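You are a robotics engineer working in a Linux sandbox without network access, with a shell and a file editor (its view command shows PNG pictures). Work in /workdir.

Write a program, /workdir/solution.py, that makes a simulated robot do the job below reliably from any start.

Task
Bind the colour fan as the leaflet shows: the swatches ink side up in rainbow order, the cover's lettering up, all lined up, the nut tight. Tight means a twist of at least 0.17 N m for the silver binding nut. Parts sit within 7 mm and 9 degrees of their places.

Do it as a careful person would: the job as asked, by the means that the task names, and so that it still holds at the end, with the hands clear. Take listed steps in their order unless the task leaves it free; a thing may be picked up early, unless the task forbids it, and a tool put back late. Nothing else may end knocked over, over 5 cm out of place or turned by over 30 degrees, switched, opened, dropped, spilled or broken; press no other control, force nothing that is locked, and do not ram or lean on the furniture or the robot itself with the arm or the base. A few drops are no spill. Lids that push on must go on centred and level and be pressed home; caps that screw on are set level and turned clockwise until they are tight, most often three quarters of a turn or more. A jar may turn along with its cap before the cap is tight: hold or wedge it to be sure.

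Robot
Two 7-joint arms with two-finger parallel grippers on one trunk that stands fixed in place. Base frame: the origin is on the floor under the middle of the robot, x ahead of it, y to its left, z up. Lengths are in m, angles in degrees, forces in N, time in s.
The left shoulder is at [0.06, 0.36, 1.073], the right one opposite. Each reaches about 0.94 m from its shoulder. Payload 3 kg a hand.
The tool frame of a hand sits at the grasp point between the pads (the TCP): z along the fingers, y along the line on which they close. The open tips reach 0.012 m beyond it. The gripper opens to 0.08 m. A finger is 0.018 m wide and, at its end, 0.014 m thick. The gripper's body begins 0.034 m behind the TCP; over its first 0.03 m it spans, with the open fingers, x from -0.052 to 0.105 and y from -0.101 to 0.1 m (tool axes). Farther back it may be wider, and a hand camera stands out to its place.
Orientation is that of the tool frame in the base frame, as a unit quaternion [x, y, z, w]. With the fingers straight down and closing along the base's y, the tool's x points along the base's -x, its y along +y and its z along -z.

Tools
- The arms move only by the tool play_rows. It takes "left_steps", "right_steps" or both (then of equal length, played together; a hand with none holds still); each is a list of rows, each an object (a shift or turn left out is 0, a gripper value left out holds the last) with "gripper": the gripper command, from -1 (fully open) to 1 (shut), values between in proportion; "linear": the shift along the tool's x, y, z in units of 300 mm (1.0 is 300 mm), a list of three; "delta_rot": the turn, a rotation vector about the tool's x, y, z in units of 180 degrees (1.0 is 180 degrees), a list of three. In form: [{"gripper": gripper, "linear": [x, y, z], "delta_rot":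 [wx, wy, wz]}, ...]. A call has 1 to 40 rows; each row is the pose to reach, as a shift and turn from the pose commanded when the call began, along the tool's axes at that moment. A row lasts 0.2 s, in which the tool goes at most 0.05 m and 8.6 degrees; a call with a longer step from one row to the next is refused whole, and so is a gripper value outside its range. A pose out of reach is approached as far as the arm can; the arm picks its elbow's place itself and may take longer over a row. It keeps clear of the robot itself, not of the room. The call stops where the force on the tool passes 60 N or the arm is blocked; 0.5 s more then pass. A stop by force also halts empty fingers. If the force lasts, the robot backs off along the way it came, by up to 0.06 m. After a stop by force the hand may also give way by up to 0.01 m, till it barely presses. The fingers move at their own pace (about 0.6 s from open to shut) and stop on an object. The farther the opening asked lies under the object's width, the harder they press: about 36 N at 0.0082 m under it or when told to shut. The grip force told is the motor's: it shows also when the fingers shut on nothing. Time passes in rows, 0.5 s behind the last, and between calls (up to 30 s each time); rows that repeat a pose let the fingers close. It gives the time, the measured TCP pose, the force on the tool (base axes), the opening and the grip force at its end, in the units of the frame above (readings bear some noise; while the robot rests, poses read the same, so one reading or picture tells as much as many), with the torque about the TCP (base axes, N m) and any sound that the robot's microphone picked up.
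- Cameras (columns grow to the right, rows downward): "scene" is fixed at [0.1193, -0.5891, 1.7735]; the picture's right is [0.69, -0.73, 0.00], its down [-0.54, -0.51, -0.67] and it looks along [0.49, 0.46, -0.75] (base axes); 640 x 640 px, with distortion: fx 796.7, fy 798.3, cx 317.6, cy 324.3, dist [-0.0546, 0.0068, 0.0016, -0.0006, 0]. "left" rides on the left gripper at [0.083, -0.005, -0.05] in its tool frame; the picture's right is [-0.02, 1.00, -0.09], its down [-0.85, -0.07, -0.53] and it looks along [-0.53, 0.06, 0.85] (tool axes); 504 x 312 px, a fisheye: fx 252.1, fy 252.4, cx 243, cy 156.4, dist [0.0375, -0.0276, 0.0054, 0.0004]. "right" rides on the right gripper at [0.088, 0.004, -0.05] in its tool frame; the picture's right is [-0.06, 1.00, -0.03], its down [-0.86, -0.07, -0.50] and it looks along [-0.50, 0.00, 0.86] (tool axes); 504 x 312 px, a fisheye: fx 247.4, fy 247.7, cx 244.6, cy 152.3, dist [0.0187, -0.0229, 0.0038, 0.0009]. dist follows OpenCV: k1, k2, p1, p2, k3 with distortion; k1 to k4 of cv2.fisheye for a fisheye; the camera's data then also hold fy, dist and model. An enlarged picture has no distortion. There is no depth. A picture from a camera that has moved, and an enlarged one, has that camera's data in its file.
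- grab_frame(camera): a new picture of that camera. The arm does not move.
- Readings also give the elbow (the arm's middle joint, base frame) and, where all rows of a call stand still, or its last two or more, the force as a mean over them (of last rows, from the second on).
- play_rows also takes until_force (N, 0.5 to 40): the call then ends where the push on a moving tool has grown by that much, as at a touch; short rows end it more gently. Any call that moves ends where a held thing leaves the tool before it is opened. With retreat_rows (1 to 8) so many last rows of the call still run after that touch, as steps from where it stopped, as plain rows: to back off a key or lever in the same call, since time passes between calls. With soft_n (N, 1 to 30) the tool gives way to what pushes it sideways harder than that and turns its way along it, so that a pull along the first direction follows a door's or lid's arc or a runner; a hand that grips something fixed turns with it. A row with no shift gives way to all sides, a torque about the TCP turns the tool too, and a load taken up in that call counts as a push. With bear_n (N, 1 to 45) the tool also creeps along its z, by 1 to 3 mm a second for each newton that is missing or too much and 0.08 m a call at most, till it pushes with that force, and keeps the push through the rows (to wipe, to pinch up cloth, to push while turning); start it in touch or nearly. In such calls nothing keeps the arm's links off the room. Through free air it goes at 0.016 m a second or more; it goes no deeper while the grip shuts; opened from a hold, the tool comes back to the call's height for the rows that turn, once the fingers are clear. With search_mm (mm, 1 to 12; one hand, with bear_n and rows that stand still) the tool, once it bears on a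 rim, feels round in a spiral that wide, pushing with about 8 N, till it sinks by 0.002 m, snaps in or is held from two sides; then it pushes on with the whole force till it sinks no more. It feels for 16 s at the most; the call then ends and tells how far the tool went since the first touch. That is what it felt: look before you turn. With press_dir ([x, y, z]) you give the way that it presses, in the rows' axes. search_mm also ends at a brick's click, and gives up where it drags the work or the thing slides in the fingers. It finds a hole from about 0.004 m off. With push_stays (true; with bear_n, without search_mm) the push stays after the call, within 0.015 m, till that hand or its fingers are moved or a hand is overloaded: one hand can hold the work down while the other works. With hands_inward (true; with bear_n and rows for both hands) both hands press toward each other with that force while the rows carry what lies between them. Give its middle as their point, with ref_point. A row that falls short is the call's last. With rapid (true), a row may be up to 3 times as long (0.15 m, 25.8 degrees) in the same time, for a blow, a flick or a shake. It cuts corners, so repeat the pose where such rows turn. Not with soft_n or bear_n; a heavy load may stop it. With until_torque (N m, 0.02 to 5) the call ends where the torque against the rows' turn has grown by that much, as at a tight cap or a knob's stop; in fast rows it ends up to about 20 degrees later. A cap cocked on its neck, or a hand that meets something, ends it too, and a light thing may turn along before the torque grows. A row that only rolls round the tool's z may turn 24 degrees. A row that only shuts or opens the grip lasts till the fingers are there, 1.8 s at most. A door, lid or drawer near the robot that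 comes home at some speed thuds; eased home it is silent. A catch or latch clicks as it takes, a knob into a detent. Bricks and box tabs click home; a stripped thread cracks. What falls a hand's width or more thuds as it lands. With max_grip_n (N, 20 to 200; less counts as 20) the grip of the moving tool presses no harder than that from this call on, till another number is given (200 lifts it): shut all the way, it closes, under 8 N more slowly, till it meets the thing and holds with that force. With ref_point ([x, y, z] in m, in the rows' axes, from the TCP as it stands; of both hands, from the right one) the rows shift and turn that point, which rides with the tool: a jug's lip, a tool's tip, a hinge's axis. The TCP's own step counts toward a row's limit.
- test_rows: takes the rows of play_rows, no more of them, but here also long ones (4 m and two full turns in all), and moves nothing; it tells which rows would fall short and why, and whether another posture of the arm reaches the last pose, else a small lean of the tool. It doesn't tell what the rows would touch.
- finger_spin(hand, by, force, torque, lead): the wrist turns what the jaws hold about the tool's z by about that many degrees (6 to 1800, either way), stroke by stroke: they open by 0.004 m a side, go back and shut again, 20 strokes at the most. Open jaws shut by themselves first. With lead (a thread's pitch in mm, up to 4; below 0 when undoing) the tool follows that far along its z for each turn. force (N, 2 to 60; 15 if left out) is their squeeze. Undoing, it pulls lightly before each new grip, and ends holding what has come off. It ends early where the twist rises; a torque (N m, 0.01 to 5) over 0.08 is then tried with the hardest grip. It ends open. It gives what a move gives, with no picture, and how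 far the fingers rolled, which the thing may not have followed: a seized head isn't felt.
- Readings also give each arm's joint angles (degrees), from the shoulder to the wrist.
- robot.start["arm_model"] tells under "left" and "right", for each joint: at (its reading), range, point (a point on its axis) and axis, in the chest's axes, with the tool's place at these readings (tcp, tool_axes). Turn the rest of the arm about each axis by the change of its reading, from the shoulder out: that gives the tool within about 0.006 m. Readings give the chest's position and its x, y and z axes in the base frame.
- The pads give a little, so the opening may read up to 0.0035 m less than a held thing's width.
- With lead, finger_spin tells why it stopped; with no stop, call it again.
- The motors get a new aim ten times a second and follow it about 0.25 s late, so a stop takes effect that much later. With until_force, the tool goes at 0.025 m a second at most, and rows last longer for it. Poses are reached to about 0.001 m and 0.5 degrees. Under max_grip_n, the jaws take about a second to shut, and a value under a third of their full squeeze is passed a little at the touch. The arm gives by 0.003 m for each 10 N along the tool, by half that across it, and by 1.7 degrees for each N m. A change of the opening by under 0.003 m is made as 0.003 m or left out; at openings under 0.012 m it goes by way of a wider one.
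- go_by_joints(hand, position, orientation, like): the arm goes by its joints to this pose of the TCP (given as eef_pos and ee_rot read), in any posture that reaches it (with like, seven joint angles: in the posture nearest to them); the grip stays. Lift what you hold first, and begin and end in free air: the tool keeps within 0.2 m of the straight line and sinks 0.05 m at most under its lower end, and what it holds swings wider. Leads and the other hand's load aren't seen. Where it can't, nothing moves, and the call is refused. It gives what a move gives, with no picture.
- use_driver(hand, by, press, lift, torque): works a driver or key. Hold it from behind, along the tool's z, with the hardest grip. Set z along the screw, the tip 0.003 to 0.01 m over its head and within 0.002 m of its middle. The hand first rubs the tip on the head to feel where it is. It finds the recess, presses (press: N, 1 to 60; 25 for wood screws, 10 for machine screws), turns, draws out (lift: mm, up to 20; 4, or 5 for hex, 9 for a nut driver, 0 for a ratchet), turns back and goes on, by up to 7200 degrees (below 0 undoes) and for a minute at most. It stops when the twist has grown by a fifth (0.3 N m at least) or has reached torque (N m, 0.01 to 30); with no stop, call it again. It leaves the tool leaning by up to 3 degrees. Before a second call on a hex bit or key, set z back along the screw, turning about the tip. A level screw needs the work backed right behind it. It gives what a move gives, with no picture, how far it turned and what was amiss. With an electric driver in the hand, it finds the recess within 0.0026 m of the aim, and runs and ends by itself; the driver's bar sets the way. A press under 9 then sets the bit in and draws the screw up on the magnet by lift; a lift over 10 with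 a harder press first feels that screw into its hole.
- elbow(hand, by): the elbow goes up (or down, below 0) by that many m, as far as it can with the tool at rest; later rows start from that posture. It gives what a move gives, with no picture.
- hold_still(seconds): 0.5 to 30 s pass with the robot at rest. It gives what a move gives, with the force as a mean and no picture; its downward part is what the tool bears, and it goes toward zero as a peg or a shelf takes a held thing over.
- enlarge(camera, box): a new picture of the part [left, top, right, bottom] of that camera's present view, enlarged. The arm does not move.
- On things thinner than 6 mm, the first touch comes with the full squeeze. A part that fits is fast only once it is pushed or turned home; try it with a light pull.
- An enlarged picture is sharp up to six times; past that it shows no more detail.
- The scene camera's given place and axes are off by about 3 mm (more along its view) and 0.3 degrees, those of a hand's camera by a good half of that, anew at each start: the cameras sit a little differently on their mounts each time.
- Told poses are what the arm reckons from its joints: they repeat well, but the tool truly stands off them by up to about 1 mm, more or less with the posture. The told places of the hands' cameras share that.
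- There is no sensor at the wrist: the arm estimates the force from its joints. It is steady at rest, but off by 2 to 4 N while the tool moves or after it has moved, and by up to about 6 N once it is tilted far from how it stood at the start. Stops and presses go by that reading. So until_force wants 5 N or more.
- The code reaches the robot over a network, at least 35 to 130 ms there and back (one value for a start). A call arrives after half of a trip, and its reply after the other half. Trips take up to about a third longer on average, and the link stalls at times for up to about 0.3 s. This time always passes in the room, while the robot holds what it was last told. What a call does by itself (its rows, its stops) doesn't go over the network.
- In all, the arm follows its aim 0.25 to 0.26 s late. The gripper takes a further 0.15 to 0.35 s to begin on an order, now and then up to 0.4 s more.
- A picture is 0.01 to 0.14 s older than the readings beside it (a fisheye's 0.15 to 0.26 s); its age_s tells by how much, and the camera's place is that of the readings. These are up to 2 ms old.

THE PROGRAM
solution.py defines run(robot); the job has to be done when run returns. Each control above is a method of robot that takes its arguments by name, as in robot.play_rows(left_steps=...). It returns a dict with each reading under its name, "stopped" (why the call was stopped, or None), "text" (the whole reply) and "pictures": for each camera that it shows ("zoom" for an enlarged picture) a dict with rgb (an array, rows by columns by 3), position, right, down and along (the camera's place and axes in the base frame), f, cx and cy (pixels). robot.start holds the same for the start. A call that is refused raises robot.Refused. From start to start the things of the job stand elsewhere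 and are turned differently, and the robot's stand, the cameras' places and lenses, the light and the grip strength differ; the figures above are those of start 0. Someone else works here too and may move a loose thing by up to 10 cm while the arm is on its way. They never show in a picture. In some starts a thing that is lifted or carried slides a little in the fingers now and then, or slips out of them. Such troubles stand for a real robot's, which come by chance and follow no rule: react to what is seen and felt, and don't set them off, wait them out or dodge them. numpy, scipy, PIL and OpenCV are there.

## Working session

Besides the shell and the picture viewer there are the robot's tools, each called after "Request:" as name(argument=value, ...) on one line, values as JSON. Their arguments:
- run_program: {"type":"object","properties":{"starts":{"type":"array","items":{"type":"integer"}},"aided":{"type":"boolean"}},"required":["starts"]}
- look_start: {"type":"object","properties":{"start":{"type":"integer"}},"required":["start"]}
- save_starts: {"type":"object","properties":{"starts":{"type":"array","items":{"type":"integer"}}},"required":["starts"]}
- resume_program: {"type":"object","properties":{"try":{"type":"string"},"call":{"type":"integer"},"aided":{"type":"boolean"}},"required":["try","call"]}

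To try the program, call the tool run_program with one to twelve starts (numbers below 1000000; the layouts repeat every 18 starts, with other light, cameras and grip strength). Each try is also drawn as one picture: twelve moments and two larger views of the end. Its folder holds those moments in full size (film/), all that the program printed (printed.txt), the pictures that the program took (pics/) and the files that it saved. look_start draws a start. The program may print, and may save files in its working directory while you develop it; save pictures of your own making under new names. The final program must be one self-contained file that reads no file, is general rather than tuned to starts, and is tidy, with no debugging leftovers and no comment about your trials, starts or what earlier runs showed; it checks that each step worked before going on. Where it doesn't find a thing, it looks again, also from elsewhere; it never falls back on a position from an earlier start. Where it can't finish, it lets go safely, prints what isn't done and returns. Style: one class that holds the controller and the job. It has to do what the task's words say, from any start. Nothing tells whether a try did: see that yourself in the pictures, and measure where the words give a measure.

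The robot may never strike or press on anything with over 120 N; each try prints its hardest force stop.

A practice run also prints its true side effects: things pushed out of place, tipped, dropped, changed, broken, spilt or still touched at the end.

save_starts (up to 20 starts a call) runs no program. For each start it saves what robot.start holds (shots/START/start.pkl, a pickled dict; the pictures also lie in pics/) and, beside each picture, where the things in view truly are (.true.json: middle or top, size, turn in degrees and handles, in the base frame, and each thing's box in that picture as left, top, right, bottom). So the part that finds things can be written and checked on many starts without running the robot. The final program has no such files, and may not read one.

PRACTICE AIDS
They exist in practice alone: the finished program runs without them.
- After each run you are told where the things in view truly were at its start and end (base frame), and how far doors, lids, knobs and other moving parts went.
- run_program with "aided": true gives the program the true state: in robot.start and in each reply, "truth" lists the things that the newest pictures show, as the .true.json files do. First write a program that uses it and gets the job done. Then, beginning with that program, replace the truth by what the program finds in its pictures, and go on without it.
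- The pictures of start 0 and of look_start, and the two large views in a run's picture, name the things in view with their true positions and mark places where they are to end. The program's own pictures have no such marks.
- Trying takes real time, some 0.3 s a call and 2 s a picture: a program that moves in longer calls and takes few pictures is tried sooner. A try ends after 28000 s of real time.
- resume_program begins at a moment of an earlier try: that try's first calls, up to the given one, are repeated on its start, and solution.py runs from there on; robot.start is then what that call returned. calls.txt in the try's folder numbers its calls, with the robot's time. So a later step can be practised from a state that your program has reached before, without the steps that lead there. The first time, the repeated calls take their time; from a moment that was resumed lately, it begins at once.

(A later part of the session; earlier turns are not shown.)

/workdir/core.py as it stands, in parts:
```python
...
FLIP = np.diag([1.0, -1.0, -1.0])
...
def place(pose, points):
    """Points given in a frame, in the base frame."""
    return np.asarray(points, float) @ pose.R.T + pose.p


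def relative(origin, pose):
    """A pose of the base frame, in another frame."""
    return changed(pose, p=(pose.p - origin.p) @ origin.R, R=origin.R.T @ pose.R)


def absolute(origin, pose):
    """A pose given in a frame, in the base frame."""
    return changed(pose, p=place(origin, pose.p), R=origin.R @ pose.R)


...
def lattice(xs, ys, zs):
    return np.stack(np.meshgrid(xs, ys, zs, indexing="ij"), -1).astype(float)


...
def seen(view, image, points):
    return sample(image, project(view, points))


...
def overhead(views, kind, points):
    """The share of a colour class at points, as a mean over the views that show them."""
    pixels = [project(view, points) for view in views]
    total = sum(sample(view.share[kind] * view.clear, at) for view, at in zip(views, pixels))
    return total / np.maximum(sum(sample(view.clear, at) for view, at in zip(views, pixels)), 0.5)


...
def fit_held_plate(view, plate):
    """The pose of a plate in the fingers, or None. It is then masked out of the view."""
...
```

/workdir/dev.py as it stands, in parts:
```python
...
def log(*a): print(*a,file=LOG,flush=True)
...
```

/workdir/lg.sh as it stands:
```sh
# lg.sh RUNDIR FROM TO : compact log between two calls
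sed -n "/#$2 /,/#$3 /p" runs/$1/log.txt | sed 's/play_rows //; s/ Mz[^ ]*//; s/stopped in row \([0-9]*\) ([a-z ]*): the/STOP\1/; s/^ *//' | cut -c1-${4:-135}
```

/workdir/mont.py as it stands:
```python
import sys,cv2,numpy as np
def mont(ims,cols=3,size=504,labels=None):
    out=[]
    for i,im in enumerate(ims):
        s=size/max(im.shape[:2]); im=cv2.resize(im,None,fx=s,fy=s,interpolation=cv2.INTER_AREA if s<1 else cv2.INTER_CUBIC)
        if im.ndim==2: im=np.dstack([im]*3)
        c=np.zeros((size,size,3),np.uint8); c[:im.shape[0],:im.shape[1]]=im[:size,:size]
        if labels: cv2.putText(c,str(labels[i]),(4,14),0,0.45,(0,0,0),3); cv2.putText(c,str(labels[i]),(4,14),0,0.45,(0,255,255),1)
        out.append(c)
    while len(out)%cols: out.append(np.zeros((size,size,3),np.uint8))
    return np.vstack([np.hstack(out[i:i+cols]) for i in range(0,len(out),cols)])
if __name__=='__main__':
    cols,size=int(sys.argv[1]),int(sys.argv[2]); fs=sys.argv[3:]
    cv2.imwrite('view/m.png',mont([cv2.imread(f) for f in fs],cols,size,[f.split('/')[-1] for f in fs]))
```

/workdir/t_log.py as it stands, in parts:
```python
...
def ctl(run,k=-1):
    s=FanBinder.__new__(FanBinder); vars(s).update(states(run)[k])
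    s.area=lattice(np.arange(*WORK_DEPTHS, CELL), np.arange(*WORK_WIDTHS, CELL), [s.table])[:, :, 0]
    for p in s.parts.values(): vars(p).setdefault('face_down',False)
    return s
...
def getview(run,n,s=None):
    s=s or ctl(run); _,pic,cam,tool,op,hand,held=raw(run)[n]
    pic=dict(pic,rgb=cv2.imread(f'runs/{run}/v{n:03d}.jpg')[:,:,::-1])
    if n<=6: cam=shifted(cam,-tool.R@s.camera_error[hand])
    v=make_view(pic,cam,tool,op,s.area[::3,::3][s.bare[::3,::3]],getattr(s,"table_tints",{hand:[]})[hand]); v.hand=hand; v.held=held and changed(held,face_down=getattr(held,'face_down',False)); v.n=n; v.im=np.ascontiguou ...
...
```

Request:
run_program(starts=[141,142,143,144,145,146,147,148], aided=true)

```text
start 141: the program ran to its end; ended at 1028 s after 723 calls; force stops 0; side effects: sf back hangs over the edge; picture: runs/047_start141/film.png
truly, at the start (base frame, m): fan back cover middle [0.682, 0.282, 0.765], turned -84.0 degrees; purple swatch middle [0.791, -0.034, 0.756], turned -3.0 degrees; blue swatch middle [0.82, 0.395, 0.756], turned 7.0 degrees; teal swatch middle [0.84, 0.198, 0.75], turned 18.0 degrees; green swatch middle [0.788, -0.104, 0.756], turned -3.0 degrees; yellow swatch middle [0.823, 0.314, 0.756], turned 6.0 degrees; orange swatch middle [0.784, -0.173, 0.756], turned -3.0 degrees; red swatch middle [0.837, 0.257, 0.753], turned 6.0 degrees; fan front cover middle [0.794, 0.035, 0.756], turned -3.0 degrees; silver binding nut middle [0.874, 0.102, 0.751], turned -68.0 degrees; drying rack middle [0.769, -0.076, 0.748], turned -84.0 degrees; drying rack middle [0.845, 0.337, 0.748], turned -55.0 degrees
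truly, at the end (base frame, m): fan back cover middle [0.677, 0.007, 0.765], turned -78.0 degrees; purple swatch middle [0.676, 0.008, 0.752], turned -78.0 degrees; blue swatch middle [0.677, 0.008, 0.755], turned -78.0 degrees; teal swatch middle [0.677, 0.007, 0.758], turned -77.0 degrees; green swatch middle [0.678, 0.008, 0.761], turned -76.0 degrees; yellow swatch middle [0.679, 0.008, 0.765], turned -76.0 degrees; orange swatch middle [0.677, 0.008, 0.768], turned -78.0 degrees; red swatch middle [0.677, 0.008, 0.771], turned -78.0 degrees; fan front cover middle [0.677, 0.008, 0.775], turned -78.0 degrees; silver binding nut middle [0.874, 0.102, 0.751], turned -68.0 degrees; drying rack middle [0.771, -0.079, 0.748], turned -83.0 degrees; drying rack middle [0.848, 0.328, 0.748], turned -54.0 degrees; colour fan leaflet middle [1.095, 0.189, 0.866], turned -80.0 degrees

start 142: the program ran to its end; ended at 1224 s after 779 calls; force stops 0; side effects: sf teal on the floor; picture: runs/047_start142/film.png
truly, at the start (base frame, m): fan back cover middle [0.77, -0.087, 0.767], turned 62.0 degrees; purple swatch middle [0.766, 0.201, 0.759], turned 13.0 degrees; blue swatch middle [0.761, 0.271, 0.754], turned 11.0 degrees; teal swatch middle [0.805, 0.063, 0.757], turned 11.0 degrees; green swatch middle [0.78, 0.113, 0.759], turned 12.0 degrees; yellow swatch middle [0.713, -0.315, 0.759], turned 32.0 degrees; orange swatch middle [0.782, -0.437, 0.759], turned 25.0 degrees; red swatch middle [0.767, -0.361, 0.759], turned 14.0 degrees; fan front cover middle [0.691, -0.242, 0.746], turned 26.0 degrees; silver binding nut middle [0.615, -0.064, 0.754], turned -150.0 degrees; drying rack middle [0.788, 0.144, 0.751], turned -43.0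 degrees; drying rack middle [0.773, -0.386, 0.751], turned -61.0 degrees
truly, at the end (base frame, m): fan back cover middle [0.685, -0.008, 0.767], turned -70.0 degrees; purple swatch middle [0.684, -0.008, 0.755], turned -70.0 degrees; blue swatch middle [0.684, -0.009, 0.758], turned -70.0 degrees; teal swatch middle [0.336, -0.623, 0.006], turned -143.0 degrees; green swatch middle [0.788, 0.15, 0.759], turned -18.0 degrees; yellow swatch middle [0.713, -0.315, 0.759], turned 32.0 degrees; orange swatch middle [0.782, -0.437, 0.759], turned 25.0 degrees; red swatch middle [0.767, -0.361, 0.759], turned 14.0 degrees; fan front cover middle [0.691, -0.242, 0.746], turned 26.0 degrees; silver binding nut middle [0.615, -0.064, 0.754], turned -150.0 degrees; drying rack middle [0.773, -0.386, 0.751], turned -61.0 degrees; colour fan leaflet middle [1.015, -0.15, 0.885], turned -99.0 degrees

start 143: the program ran to its end; ended at 918 s after 595 calls; force stops 0; side effects: none; picture: runs/047_start143/film.png
truly, at the start (base frame, m): fan back cover middle [0.732, -0.067, 0.767], turned -99.0 degrees; purple swatch middle [0.836, -0.27, 0.762], turned 10.0 degrees; blue swatch middle [0.829, -0.411, 0.762], turned -171.0 degrees; teal swatch middle [0.829, 0.143, 0.762], turned -166.0 degrees; green swatch middle [0.822, 0.217, 0.762], turned -178.0 degrees; yellow swatch middle [0.834, -0.344, 0.762], turned -170.0 degrees; orange swatch middle [0.821, 0.287, 0.762], turned 20.0 degrees; red swatch middle [0.848, -0.19, 0.762], turned 2.0 degrees; fan front cover middle [0.839, 0.063, 0.763], turned -173.0 degrees; silver binding nut middle [0.674, -0.292, 0.754], turned -125.0 degrees; drying rack middle [0.841, -0.303, 0.754], turned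 -92.0 degrees; drying rack middle [0.834, 0.179, 0.754], turned -85.0 degrees
truly, at the end (base frame, m): fan back cover middle [0.687, -0.134, 0.767], turned -55.0 degrees; purple swatch middle [0.687, -0.134, 0.756], turned -55.0 degrees; blue swatch middle [0.686, -0.136, 0.758], turned -56.0 degrees; teal swatch middle [0.687, -0.135, 0.761], turned -55.0 degrees; green swatch middle [0.686, -0.136, 0.764], turned -57.0 degrees; yellow swatch middle [0.686, -0.135, 0.766], turned -57.0 degrees; orange swatch middle [0.686, -0.135, 0.769], turned -57.0 degrees; red swatch middle [0.685, -0.136, 0.772], turned -58.0 degrees; fan front cover middle [0.685, -0.135, 0.775], turned -58.0 degrees; silver binding nut middle [0.674, -0.292, 0.754], turned -125.0 degrees; drying rack middle [0.841, -0.303, 0.754], turned -92.0 degrees; drying rack middle [0.833, 0.179, 0.754], turned -85.0 degrees; colour fan leaflet middle [1.093, -0.285, 0.888], turned -93.0 degrees

start 144: the program ran to its end; ended at 825 s after 596 calls; force stops 0; side effects: none; picture: runs/047_start144/film.png
truly, at the start (base frame, m): fan back cover middle [0.602, -0.249, 0.761], turned 33.0 degrees; purple swatch middle [0.76, -0.17, 0.753], turned -4.0 degrees; blue swatch middle [0.731, -0.387, 0.753], turned 177.0 degrees; teal swatch middle [0.747, -0.247, 0.753], turned 177.0 degrees; green swatch middle [0.751, 0.374, 0.753], turned -164.0 degrees; yellow swatch middle [0.74, 0.298, 0.753], turned -3.0 degrees; orange swatch middle [0.734, 0.154, 0.753], turned -11.0 degrees; red swatch middle [0.737, -0.312, 0.753], turned 170.0 degrees; fan front cover middle [0.739, 0.225, 0.753], turned -1.0 degrees; silver binding nut middle [0.721, 0.056, 0.747],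 turned -83.0 degrees; drying rack middle [0.749, -0.279, 0.744], turned -96.0 degrees; drying rack middle [0.747, 0.262, 0.744], turned -93.0 degrees
truly, at the end (base frame, m): fan back cover middle [0.595, -0.134, 0.761], turned -70.0 degrees; purple swatch middle [0.595, -0.134, 0.748], turned -70.0 degrees; blue swatch middle [0.595, -0.135, 0.751], turned -70.0 degrees; teal swatch middle [0.595, -0.135, 0.754], turned -70.0 degrees; green swatch middle [0.593, -0.136, 0.757], turned -73.0 degrees; yellow swatch middle [0.596, -0.135, 0.76], turned -70.0 degrees; orange swatch middle [0.595, -0.135, 0.763], turned -70.0 degrees; red swatch middle [0.596, -0.134, 0.766], turned -70.0 degrees; fan front cover middle [0.596, -0.134, 0.77], turned -70.0 degrees; silver binding nut middle [0.721, 0.056, 0.747], turned -83.0 degrees; drying rack middle [0.77, -0.276, 0.744], turned -80.0 degrees; colour fan leaflet middle [0.988, -0.092, 0.881], turned -103.0 degrees

start 145: the program ran to its end; ended at 786 s after 581 calls; force stops 0; side effects: none; picture: runs/047_start145/film.png
truly, at the start (base frame, m): fan back cover middle [0.598, -0.114, 0.754], turned -64.0 degrees; purple swatch middle [0.715, -0.125, 0.746], turned -21.0 degrees; blue swatch middle [0.596, 0.393, 0.746], turned 19.0 degrees; teal swatch middle [0.663, 0.199, 0.733], turned 18.0 degrees; green swatch middle [0.731, -0.189, 0.746], turned -1.0 degrees; yellow swatch middle [0.618, 0.33, 0.746], turned 19.0 degrees; orange swatch middle [0.729, -0.256, 0.746], turned -1.0 degrees; red swatch middle [0.641, 0.267, 0.746], turned 20.0 degrees; fan front cover middle [0.732, -0.041, 0.747], turned -13.0 degrees; silver binding nut middle [0.611, -0.322, 0.74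], turned -1.0 degrees; drying rack middle [0.602, 0.349, 0.738], turned -89.0 degrees; drying rack middle [0.716, -0.137, 0.738], turned -103.0 degrees; colour fan leaflet middle [0.916, -0.074, 0.867], turned -88.0 degrees
truly, at the end (base frame, m): fan back cover middle [0.588, -0.117, 0.754], turned -78.0 degrees; purple swatch middle [0.588, -0.117, 0.742], turned -78.0 degrees; blue swatch middle [0.588, -0.117, 0.745], turned -78.0 degrees; teal swatch middle [0.589, -0.117, 0.748], turned -78.0 degrees; green swatch middle [0.589, -0.117, 0.75], turned -78.0 degrees; yellow swatch middle [0.588, -0.117, 0.753], turned -78.0 degrees; orange swatch middle [0.588, -0.117, 0.756], turned -78.0 degrees; red swatch middle [0.587, -0.117, 0.759], turned -78.0 degrees; fan front cover middle [0.589, -0.117, 0.763], turned -77.0 degrees; silver binding nut middle [0.611, -0.322, 0.74], turned -1.0 degrees; drying rack middle [0.714, -0.139, 0.738], turned -103.0 degrees; colour fan leaflet middle [0.916, -0.074, 0.867], turned -88.0 degrees; drying rack middle [0.602, 0.349, 0.738], turned -89.0 degrees

start 146: the program ran to its end; ended at 897 s after 632 calls; force stops 0; side effects: none; picture: runs/047_start146/film.png
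truly, at the start (base frame, m): fan back cover middle [0.808, -0.011, 0.767], turned -63.0 degrees; purple swatch middle [0.777, -0.389, 0.76], turned 23.0 degrees; blue swatch middle [0.763, -0.323, 0.76], turned -173.0 degrees; teal swatch middle [0.817, 0.273, 0.76], turned 11.0 degrees; green swatch middle [0.728, -0.181, 0.76], turned -175.0 degrees; yellow swatch middle [0.827, 0.135, 0.76], turned -179.0 degrees; orange swatch middle [0.741, -0.257, 0.76], turned 14.0 degrees; red swatch middle [0.818, 0.349, 0.76], turned 175.0 degrees; fan front cover middle [0.823, 0.205, 0.761], turned -167.0 degrees; silver binding nut middle [0.705, -0.019, 0.753], turned -38.0 degrees; drying rack middle [0.826, 0.241, 0.752], turned -85.0 degrees; drying rack middle [0.754, -0.288, 0.752], turned -76.0 degrees
truly, at the end (base frame, m): fan back cover middle [0.651, 0.036, 0.767], turned 66.0 degrees; purple swatch middle [0.652, 0.036, 0.755], turned 66.0 degrees; blue swatch middle [0.648, 0.038, 0.758], turned 70.0 degrees; teal swatch middle [0.647, 0.038, 0.76], turned 72.0 degrees; green swatch middle [0.647, 0.038, 0.763], turned 72.0 degrees; yellow swatch middle [0.646, 0.038, 0.766], turned 73.0 degrees; orange swatch middle [0.646, 0.038, 0.769], turned 73.0 degrees; red swatch middle [0.647, 0.037, 0.772], turned 73.0 degrees; fan front cover middle [0.647, 0.038, 0.776], turned 73.0 degrees; silver binding nut middle [0.709, -0.018, 0.753], turned -41.0 degrees; drying rack middle [0.828, 0.239, 0.752], turned -85.0 degrees; drying rack middle [0.754, -0.288, 0.752], turned -76.0 degrees; colour fan leaflet middle [1.037, -0.048, 0.872], turned -92.0 degrees

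start 147: the program ran to its end; ended at 4561 s after 2144 calls; force stops 0; side effects: none; picture: runs/047_start147/film.png
truly, at the start (base frame, m): fan back cover middle [0.865, 0.008, 0.761], turned 69.0 degrees; purple swatch middle [0.73, 0.226, 0.756], turned -176.0 degrees; blue swatch middle [0.737, 0.155, 0.756], turned 18.0 degrees; teal swatch middle [0.742, 0.073, 0.756], turned -140.0 degrees; green swatch middle [0.724, 0.298, 0.756], turned -1.0 degrees; yellow swatch middle [0.664, -0.179, 0.756], turned -171.0 degrees; orange swatch middle [0.694, -0.399, 0.756], turned -173.0 degrees; red swatch middle [0.687, -0.323, 0.756], turned -2.0 degrees; fan front cover middle [0.681, -0.25, 0.757], turned -178.0 degrees; silver binding nut middle [0.739, -0.049, 0.748], turned -25.0 degrees; drying rack middle [0.74, 0.189, 0.748], turned -86.0 degrees; drying rack middle [0.686, -0.288, 0.748], turned -82.0 degrees
truly, at the end (base frame, m): fan back cover middle [0.659, 0.001, 0.761], turned -70.0 degrees; purple swatch middle [0.66, 0.001, 0.75], turned -69.0 degrees; blue swatch middle [0.693, 0.031, 0.747], turned -61.0 degrees; teal swatch middle [0.739, 0.405, 0.741], turned -174.0 degrees; green swatch middle [0.725, 0.299, 0.756], turned -1.0 degrees; yellow swatch middle [0.664, -0.179, 0.756], turned -171.0 degrees; orange swatch middle [0.694, -0.399, 0.756], turned -173.0 degrees; red swatch middle [0.687, -0.323, 0.756], turned -2.0 degrees; fan front cover middle [0.681, -0.25, 0.757], turned -178.0 degrees; silver binding nut middle [0.739, -0.09, 0.748], turned -15.0 degrees; drying rack middle [0.686, -0.288, 0.748], turned -82.0 degrees; drying rack middle [0.74, 0.191, 0.748], turned -87.0 degrees; colour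 fan leaflet middle [1.055, -0.142, 0.881], turned -91.0 degrees

start 148: the program ran to its end; ended at 842 s after 599 calls; force stops 0; side effects: none; picture: runs/047_start148/film.png
truly, at the start (base frame, m): fan back cover middle [0.625, 0.208, 0.766], turned -126.0 degrees; purple swatch middle [0.787, -0.162, 0.759], turned -21.0 degrees; blue swatch middle [0.821, 0.35, 0.756], turned -14.0 degrees; teal swatch middle [0.771, 0.159, 0.744], turned -13.0 degrees; green swatch middle [0.788, -0.221, 0.759], turned -11.0 degrees; yellow swatch middle [0.805, 0.287, 0.759], turned -14.0 degrees; orange swatch middle [0.775, -0.286, 0.753], turned -8.0 degrees; red swatch middle [0.789, 0.224, 0.759], turned -14.0 degrees; fan front cover middle [0.813, -0.094, 0.759], turned -11.0 degrees; silver binding nut middle [0.698, 0.08, 0.752], turned -172.0 degrees; drying rack middle [0.782, -0.146, 0.75], turned -98.0 degrees; drying rack middle [0.775, 0.319, 0.75], turned -92.0 degrees
truly, at the end (base frame, m): fan back cover middle [0.596, 0.134, 0.766], turned 70.0 degrees; purple swatch middle [0.596, 0.135, 0.753], turned 69.0 degrees; blue swatch middle [0.597, 0.135, 0.756], turned 69.0 degrees; teal swatch middle [0.597, 0.134, 0.759], turned 68.0 degrees; green swatch middle [0.598, 0.133, 0.762], turned 68.0 degrees; yellow swatch middle [0.6, 0.134, 0.765], turned 66.0 degrees; orange swatch middle [0.6, 0.134, 0.768], turned 66.0 degrees; red swatch middle [0.597, 0.133, 0.771], turned 70.0 degrees; fan front cover middle [0.597, 0.135, 0.775], turned 70.0 degrees; silver binding nut middle [0.699, 0.08, 0.752], turned -172.0 degrees; drying rack middle [0.774, 0.317, 0.75], turned -92.0 degrees; drying rack middle [0.785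, -0.147, 0.75], turned -97.0 degrees
```

```bash
cd /workdir && cat > dg.sh <<'E'
# dg.sh RUNDIR PATTERN N : digest of events from the first line matching PATTERN
awk "/$2/{f=1} f" runs/$1/log.txt | grep -E "find.* ->|choose|TROUBLE|PUSH|CLEAR_|PUT_|ADD_|DROP|TURN_|SOUND|GAVE|clearing|SQUARE|BIND|TIGHTEN" | sed 's/^ *//; s/ mis=[0-9.e-]*//; s/\(PUSH\|CLEAR_AWAY\) <[^>]*>/\1/; s/\([0-9]\)\.[0-9]\([] ]\)/\1\2/g; s/play_rows.*SOUND/SOUND/' | cut -c1-120 | head -${3:-30}
E
for d in runs/047_*; do echo "$d $(grep -E 'TROUBLE|PUSH|CLEAR_A|TURN_O|GAVE|CRASH' $d/log.txt | sed 's/^ *//; s/ <.*//; s/ #.*//; s/TROUBLE [a-z_]* the//' | sort | uniq -c | sed 's/^ *//' | tr '\n' '|')"; done; bash dg.sh 047_start142 "SAVED.*blue" 34; echo; bash dg.sh 047_start147 "DROP blue" 12
```

```text
runs/047_start141 1  blue slipped out of the fingers|2  fingers missed the yellow|3  yellow slipped out of the fingers|2 CLEAR_AWAY|
runs/047_start142 1  fingers missed the teal|8  teal was not found|1 GAVE UP teal|1 PUSH|1 TURN_OVER left|
runs/047_start143 1  green does not lie in the hand as it should|1 CLEAR_AWAY|3 PUSH|
runs/047_start144 1  blue slipped out of the fingers|1  green slipped out of the fingers|2  orange slipped out of the fingers|1  red has slid in the fingers|
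runs/047_start145 1 CLEAR_AWAY|2 PUSH|
runs/047_start146 5  blue is not where it was|3 PUSH|
runs/047_start147 1  fingers did not get beside the purple|1  fingers missed the purple|1  purple is not where it was|65 CLEAR_AWAY|1 GAVE UP blue|8 TROUBLE fetch no good hold on the blue was found|
runs/047_start148 5 PUSH|
find -> <teal[792 86 759] h169 t14 sup=1> v40 true [0.797, 0.087, 0.756] 169 13
choose_grip -> <[12 0 4] h0 t0 cos=2.75 ope=0.0494 left> v40 
TROUBLE take the fingers missed the teal # 184 v 41
find -> <teal[796 98 760] h169 t16 sup=0.985> v42 true [0.799, 0.1, 0.758] 169 15
choose_grip -> <[-18 0 4] h0 t0 cos=2.93 ope=0.0494 left> v42 
DROP teal 0.94
ADD_PLATE teal
find -> <teal[786 39 747] h151 t0 sup=1 fac=1> v67 true [0.787, 0.04, 0.746] 151 180
find -> <teal[786 40 747] h151 t0 sup=1 fac=1> v68 true [0.787, 0.04, 0.746] 151 180
choose_grip -> <[12 0 4] h0 t0 cos=3.24 ope=0.0493 left> v68 
TURN_OVER left
PUT_DOWN right
choose_spot -> <teal[694 -126 747] h180 t0.0> v70 
#312 SOUND thud, thud
TROUBLE find the teal was not found # 348 v 96
ADD_PLATE teal
TROUBLE find the teal was not found # 409 v 122
ADD_PLATE teal
TROUBLE find the teal was not found # 470 v 148
ADD_PLATE teal
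TROUBLE find the teal was not found # 532 v 174
ADD_PLATE teal
TROUBLE find the teal was not found # 594 v 200
ADD_PLATE teal
TROUBLE find the teal was not found # 655 v 226
ADD_PLATE teal
TROUBLE find the teal was not found # 717 v 252
ADD_PLATE teal
TROUBLE find the teal was not found # 779 v 278
GAVE UP teal

DROP blue 0.84
ADD_PLATE blue
find -> <blue[692 33 750] h118 t20 sup=1 fac=1> v54 true [0.693, 0.031, 0.747] 119 162
find -> <blue[692 32 750] h118 t20 sup=1 fac=1> v55 true [0.693, 0.031, 0.747] 119 162
clearing_cost -> . v55 
clearing_cost -> inf v55 
clearing_cost -> 17 v55 
choose_grip -> <[71 1 3] h0 t20 cos=19 left way[11 -21 0]> v55 
CLEAR_AWAY nut
find -> <nut[738 -48 740] h0 t0 sup=0.495> v56 true [0.739, -0.049, 0.748] 155 0
choose_grip -> <[0 0 14] h105 t0 cos=0.862 ope=0.0395 right> v56 
PUT_DOWN right
```

```bash
cd /workdir && bash lg.sh 047_start142 296 313 150 | cut -c1-150; grep -A3 "DROP teal" runs/047_start142/log.txt | head -2; python3 mont.py 3 420 runs/047_start142/v{070,071}.jpg runs/047_start147/v055.jpg
```

```text
#296 left [420.1 550.2 965.2] y0.1 t0.4 F[0.5, -1.9, 0.1] w0.0611 g0.1 J1 @432.2 
#297 right [419.0 -550.5 964.0] y-0.1 t0.4 F[0.3, 0.2, -1.4] w0.0503 g0.2 J-18 @435.6 
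#298 left [579.1 79.7 1000.4] y0.2 t0.2 F[0.9, 0.1, -1.0] w0.0611 g0.1 J30 @439.1 
#300 left [579.3 250.1 999.9] y0.2 t0.2 F[1.0, -1.1, 1.5] w0.0611 g0.1 J23 @441.1 
#302 left [579.7 420.2 1000.1] y0.0 t0.3 F[-0.9, -0.5, -0.6] w0.0611 g0.1 J13 @443.2 
#304 right [419.2 -550.2 963.9] y0.2 t0.3 F[-0.5, 0.8, -0.9] w0.0603 g0.0 J-18 @444.4 
#305 left [420.0 550.5 964.4] y-0.1 t0.2 F[-0.5, 0.0, -1.7] w0.0611 g0.1 J5 @446.2 
#306 right [578.9 -79.5 999.0] y0.1 t0.2 F[0.4, -0.4, -0.9] w0.0603 g0.1 J14 @449.8 
#308 right [579.3 -250.4 998.7] y0.1 t0.2 F[-0.2, 0.4, 0.7] w0.0603 g0.0 J7 @451.8 
#310 right [579.8 -420.5 999.5] y0.1 t0.2 F[0.5, 0.5, 0.2] w0.0603 g0.0 J-3 @453.8 
#312 right [419.7 -549.8 964.4] y0.1 t0.1 F[1.1, 0.5, 0.4] w0.0603 g0.1 J-14 @458.2  SOUND thud, thud
#313 left [873.3 59.3 927.3] y-20.3 t30.0 F[-1.1, -2.5, 2.2] w0.0611 g0.0 J11 @462.6 
DROP teal 0.94
#201 play_rows left [733.0 -5.4 835.0] y-66.3 t0.2 F[-1.3, 0.7, 1.4] Mz0.02 w0.0481 g0.1 J12 @275.3 
```

View /workdir/view/m.png

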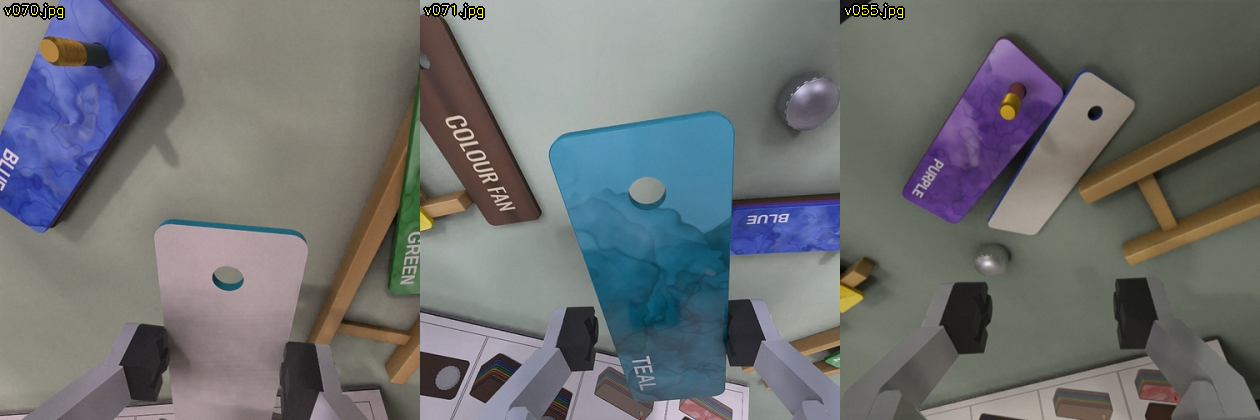

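```bash
cd /workdir && awk '/TURN_OVER/{f=1} f' runs/047_start142/log.txt | head -22 | sed 's/play_rows //; s/ Mz[^ ]*//; s/^ *//' | cut -c1-170; grep -B1 TURN_OVER runs/047_start142/log.txt | head -1; python3 mont.py 3 420 runs/047_start142/v{072,078,079}.jpg runs/047_start142/v{045,047,049}.jpg
```

```text
TURN_OVER left
#271 left [690.5 -0.4 985.2] y-0.0 t89.9 F[-1.1, -1.5, -0.3] w0.04 g46.3 J72 @381.6 
#272 right [420.4 -549.3 964.6] y0.0 t0.0 F[0.3, 0.6, 1.6] w0.057 g0.1 J-7 @382.8 
#273 right [727.4 -162.0 976.1] y3.4 t87.5 F[3.1, -0.5, 0.6] w0.057 g0.0 J12 @386.1 
#274 right [719.7 -12.0 983.8] y3.4 t87.5 F[3.6, -0.1, 0.0] w0.057 g0.2 J18 @389.7 
#275 right [719.8 -12.1 984.1] y3.4 t86.8 F[3.8, 0.2, 1.2] w0.0403 g46.3 J18 @391.0 
#276 left [689.8 -0.5 984.6] y0.0 t89.8 F[-2.1, -0.2, 0.7] w0.0581 g0.1 J72 @392.0 
#277 left [689.8 99.3 985.1] y0.0 t89.8 F[-0.4, -2.0, 2.9] w0.0581 g0.1 J70 @393.5 
#278 left [420.3 550.3 965.4] y0.2 t0.2 F[-2.1, 1.3, 0.5] w0.0581 g0.0 J120 @396.9 
#279 go_by_joints left [420.3 550.0 965.0] y0.1 t0.4 F[-1.0, 0.8, -1.5] w0.0581 g0.0 J1 @401.3  TEXT 
#280 right [690.1 0.3 984.4] y0.0 t0.3 F[0.2, -0.1, 0.4] w0.0403 g45.9 J-14 @404.4 
turn_over -> right v70 
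PUT_DOWN right
choose_spot -> <teal[694.0 -126.0 747.8] h180.0 t0.0> v70 
#281 right [708.4 -125.2 834.9] y0.0 t0.8 F[-0.3, -0.2, 1.1] w0.0403 g45.6 J-14 @406.3 
#282 right [708.8 -125.1 796.6] y0.0 t0.7 F[1.3, 1.0, 0.4] w0.0403 g46.3 J-13 @407.9 
#283 right [709.1 -126.0 756.8] y0.0 t0.7 F[-0.4, 0.5, 0.1] w0.0403 g45.8 J-12 @411.5 stopped in row 15 (right hand): the force on the tool changed by as much as was aske
#284 right [709.0 -125.2 756.8] y-0.1 t0.6 F[0.0, -0.1, 1.1] w0.0403 g45.8 J-12 @412.5 stopped in row 2 (right hand): the force on the tool changed by as much as was aske
#285 right [709.0 -125.2 756.8] y-0.1 t0.6 F[0.3, -0.1, 0.7] w0.0503 g0.2 J-12 @413.6 
#286 right [708.9 -125.3 771.9] y-0.1 t0.6 F[1.0, 0.3, 0.2] w0.0503 g0.1 J-12 @415.0 
#287 right [708.6 -125.7 834.8] y-0.1 t0.6 F[1.2, 0.6, 0.2] w0.0503 g0.1 J-14 @416.3 
#288 right [693.9 -125.2 850.1] y20.3 t0.4 F[0.9, 0.2, 0.0] w0.0503 g0.0 J-10 @417.9 
  check_load -> v70 v70 <teal[-14.3 0.9 6.1] h-1.4 t4.2 sup=0.662 mis=0.0225 fac=1>
```

View /workdir/view/m.png

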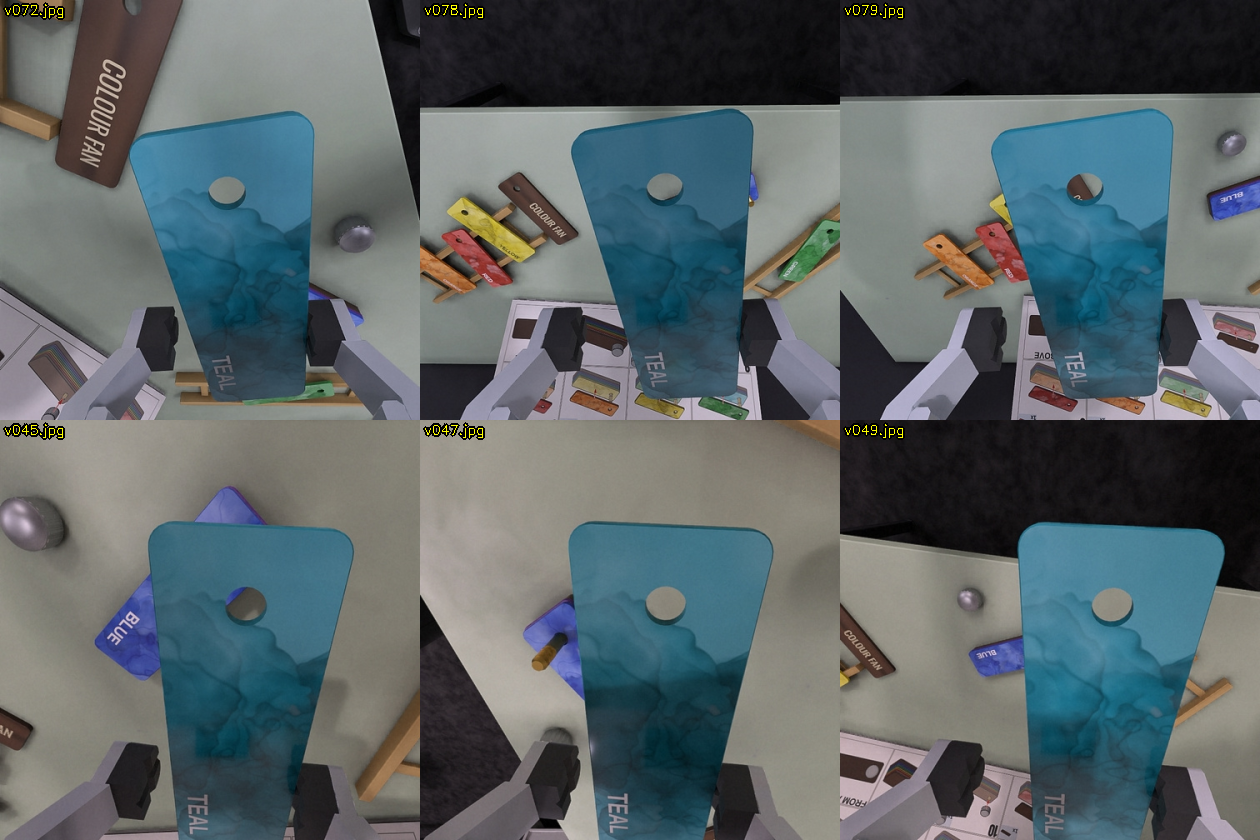

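```bash
cd /workdir && cat > /tmp/a.py <<'E'
import sys,time; sys.path.insert(0,'/workdir')
from t_log import *
import t_log,functools
t_log.raw=functools.lru_cache(2)(raw)
run='047_start142'; s=ctl(run)
L=getview(run,44,s).held
for n in (44,45,47,49,51,55,58,60,62,64,71,72,78,79):
    v=getview(run,n,s); f=fit_held_plate(v,absolute(v.tool,L))
    r=f and relative(v.tool,f)
    print(n,v.hand,v.opening,f and (np.round(r.p*1e3,1),np.round(Rotation.from_matrix(r.R@FLIP).as_euler('xyz',degrees=True),1),round(f.support,2),'edges',np.round(place(r,[[-r.p[0],.0207,0],[-r.p[0],-.0207,0]])[:,1:]*1e3,1).tolist()))
E
python3 /tmp/a.py; grep -h "check_load -> " runs/04[67]_*/log.txt | grep -v nut | sed 's/.*\[\(.*\)\].*/\1/' | awk '{print int($3+10)-10}' | sort -n | uniq -c | tr '\n' ' '; grep -n SOUND runs/047_start142/log.txt | cut -c1-60; grep -l "did not stay on the post\|does not lie flat" runs/*/log.txt
```

```text
44 left 0.0403 (array([17.7,  0.2,  6.1]), array([ 0.7, -0.4,  0.1]), 0.94, 'edges', [[-20.6, 5.7], [20.8, 6.3]])
45 left 0.0481 (array([17.6,  3.5,  5.4]), array([ 3.1, -0.2, -0.4]), 0.96, 'edges', [[-17.0, 4.2], [24.3, 6.5]])
47 left 0.0481 (array([17.5,  3.5,  5.7]), array([ 2.5, -0.1, -0.4]), 1.0, 'edges', [[-17.1, 4.8], [24.3, 6.6]])
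49 left 0.0603 (array([17.6,  9.5,  6. ]), array([ 1.6, -0.2, -0.4]), 1.0, 'edges', [[-11.1, 5.4], [30.3, 6.5]])
51 left 0.0603 (array([17.6,  9.4,  6. ]), array([ 1.2, -0.3, -0.4]), 1.0, 'edges', [[-11.1, 5.5], [30.3, 6.4]])
55 left 0.0603 (array([17.6,  9.4,  6.4]), array([-0. , -0.2, -0.4]), 0.97, 'edges', [[-11.2, 6.3], [30.2, 6.3]])
58 left 0.0603 None
60 left 0.0603 None
62 left 0.0603 None
64 right 0.0599 None
71 right 0.0503 (array([16.1,  3.1,  1.1]), array([ 2.1, -3.3, -3.7]), 0.96, 'edges', [[-16.5, -0.6], [24.7, 0.9]])
72 right 0.0503 (array([16. ,  3.1,  1.1]), array([ 2. , -3.3, -3.6]), 0.97, 'edges', [[-16.6, -0.5], [24.7, 0.9]])
78 right 0.0603 (array([15.9,  7.8,  2.2]), array([-0.4, -3.9, -4. ]), 0.95, 'edges', [[-11.8, 1.3], [29.5, 1.0]])
79 right 0.0603 (array([15.9,  7.8,  2.2]), array([-0.5, -3.9, -4. ]), 0.95, 'edges', [[-11.8, 1.3], [29.5, 1.0]])
     15 2     116 3     107 4     101 5      46 6      22 7     107 8     378 9      47 10       4 11      10 12       6 13       1 16 343:   #312 play_rows right [419.7 -549.8 964.4] y0.1 t0.1 F
runs/033_start47/log.txt
```

```bash
cd /workdir && cat > /tmp/a.py <<'E'
import sys,time; sys.path.insert(0,'/workdir')
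from t_log import *
import t_log,functools
t_log.raw=functools.lru_cache(2)(raw)
for run in ('047_start141','046_start136'):
    s=ctl(run,0); vs=[getview(run,n,s) for n in range(1,7)]
    xs=np.arange(.5,.75,.001)
    def edge(views,T,y):
        P=lattice(xs,[y],[s.table-T])[:,0]; o=overhead(views,'table',P.reshape(1,-1,3))[0]; c=sum(seen(v,v.clear,P.reshape(1,-1,3))[0] for v in views)
        i=np.argmax(o>.3); return round(xs[i],3) if i>8 and c[i-8:i+8].min()>.9 else None
    print(run,[(T,edge(vs,T,0.0)) for T in (0,.01,.02,.03,.04)])
    out=[]
    for n in range(7,100):
        v=getview(run,n,s)
        if not v.held and (e:=edge([v],0,0.0)): out.append((round(v.p[0],2),e))
    print([(float(a),float(b)) for a,b in sorted(out)][::2])
E
python3 /tmp/a.py; grep -h "hangs\|side effects" runs/047_start141/*.txt | head -3; ls runs/047_start141 | grep -v "^v[0-9]"
```

```text
047_start141 [(0, np.float64(0.648)), (0.01, np.float64(0.654)), (0.02, np.float64(0.659)), (0.03, np.float64(0.663)), (0.04, np.float64(0.667))]
[(0.58, 0.654), (0.6, 0.655), (0.61, 0.708), (0.63, 0.706), (0.64, 0.661), (0.64, 0.663), (0.64, 0.664), (0.65, 0.663), (0.65, 0.705), (0.67, 0.578), (0.68, 0.585), (0.68, 0.703)]
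046_start136 [(0, np.float64(0.564)), (0.01, np.float64(0.566)), (0.02, np.float64(0.569)), (0.03, np.float64(0.57)), (0.04, np.float64(0.57))]
[(0.61, 0.721), (0.66, 0.572), (0.66, 0.572), (0.67, 0.706)]
calls.txt
film
film.png
log.txt
pics
printed.txt
solution.py
states.pkl
views.pkl
```

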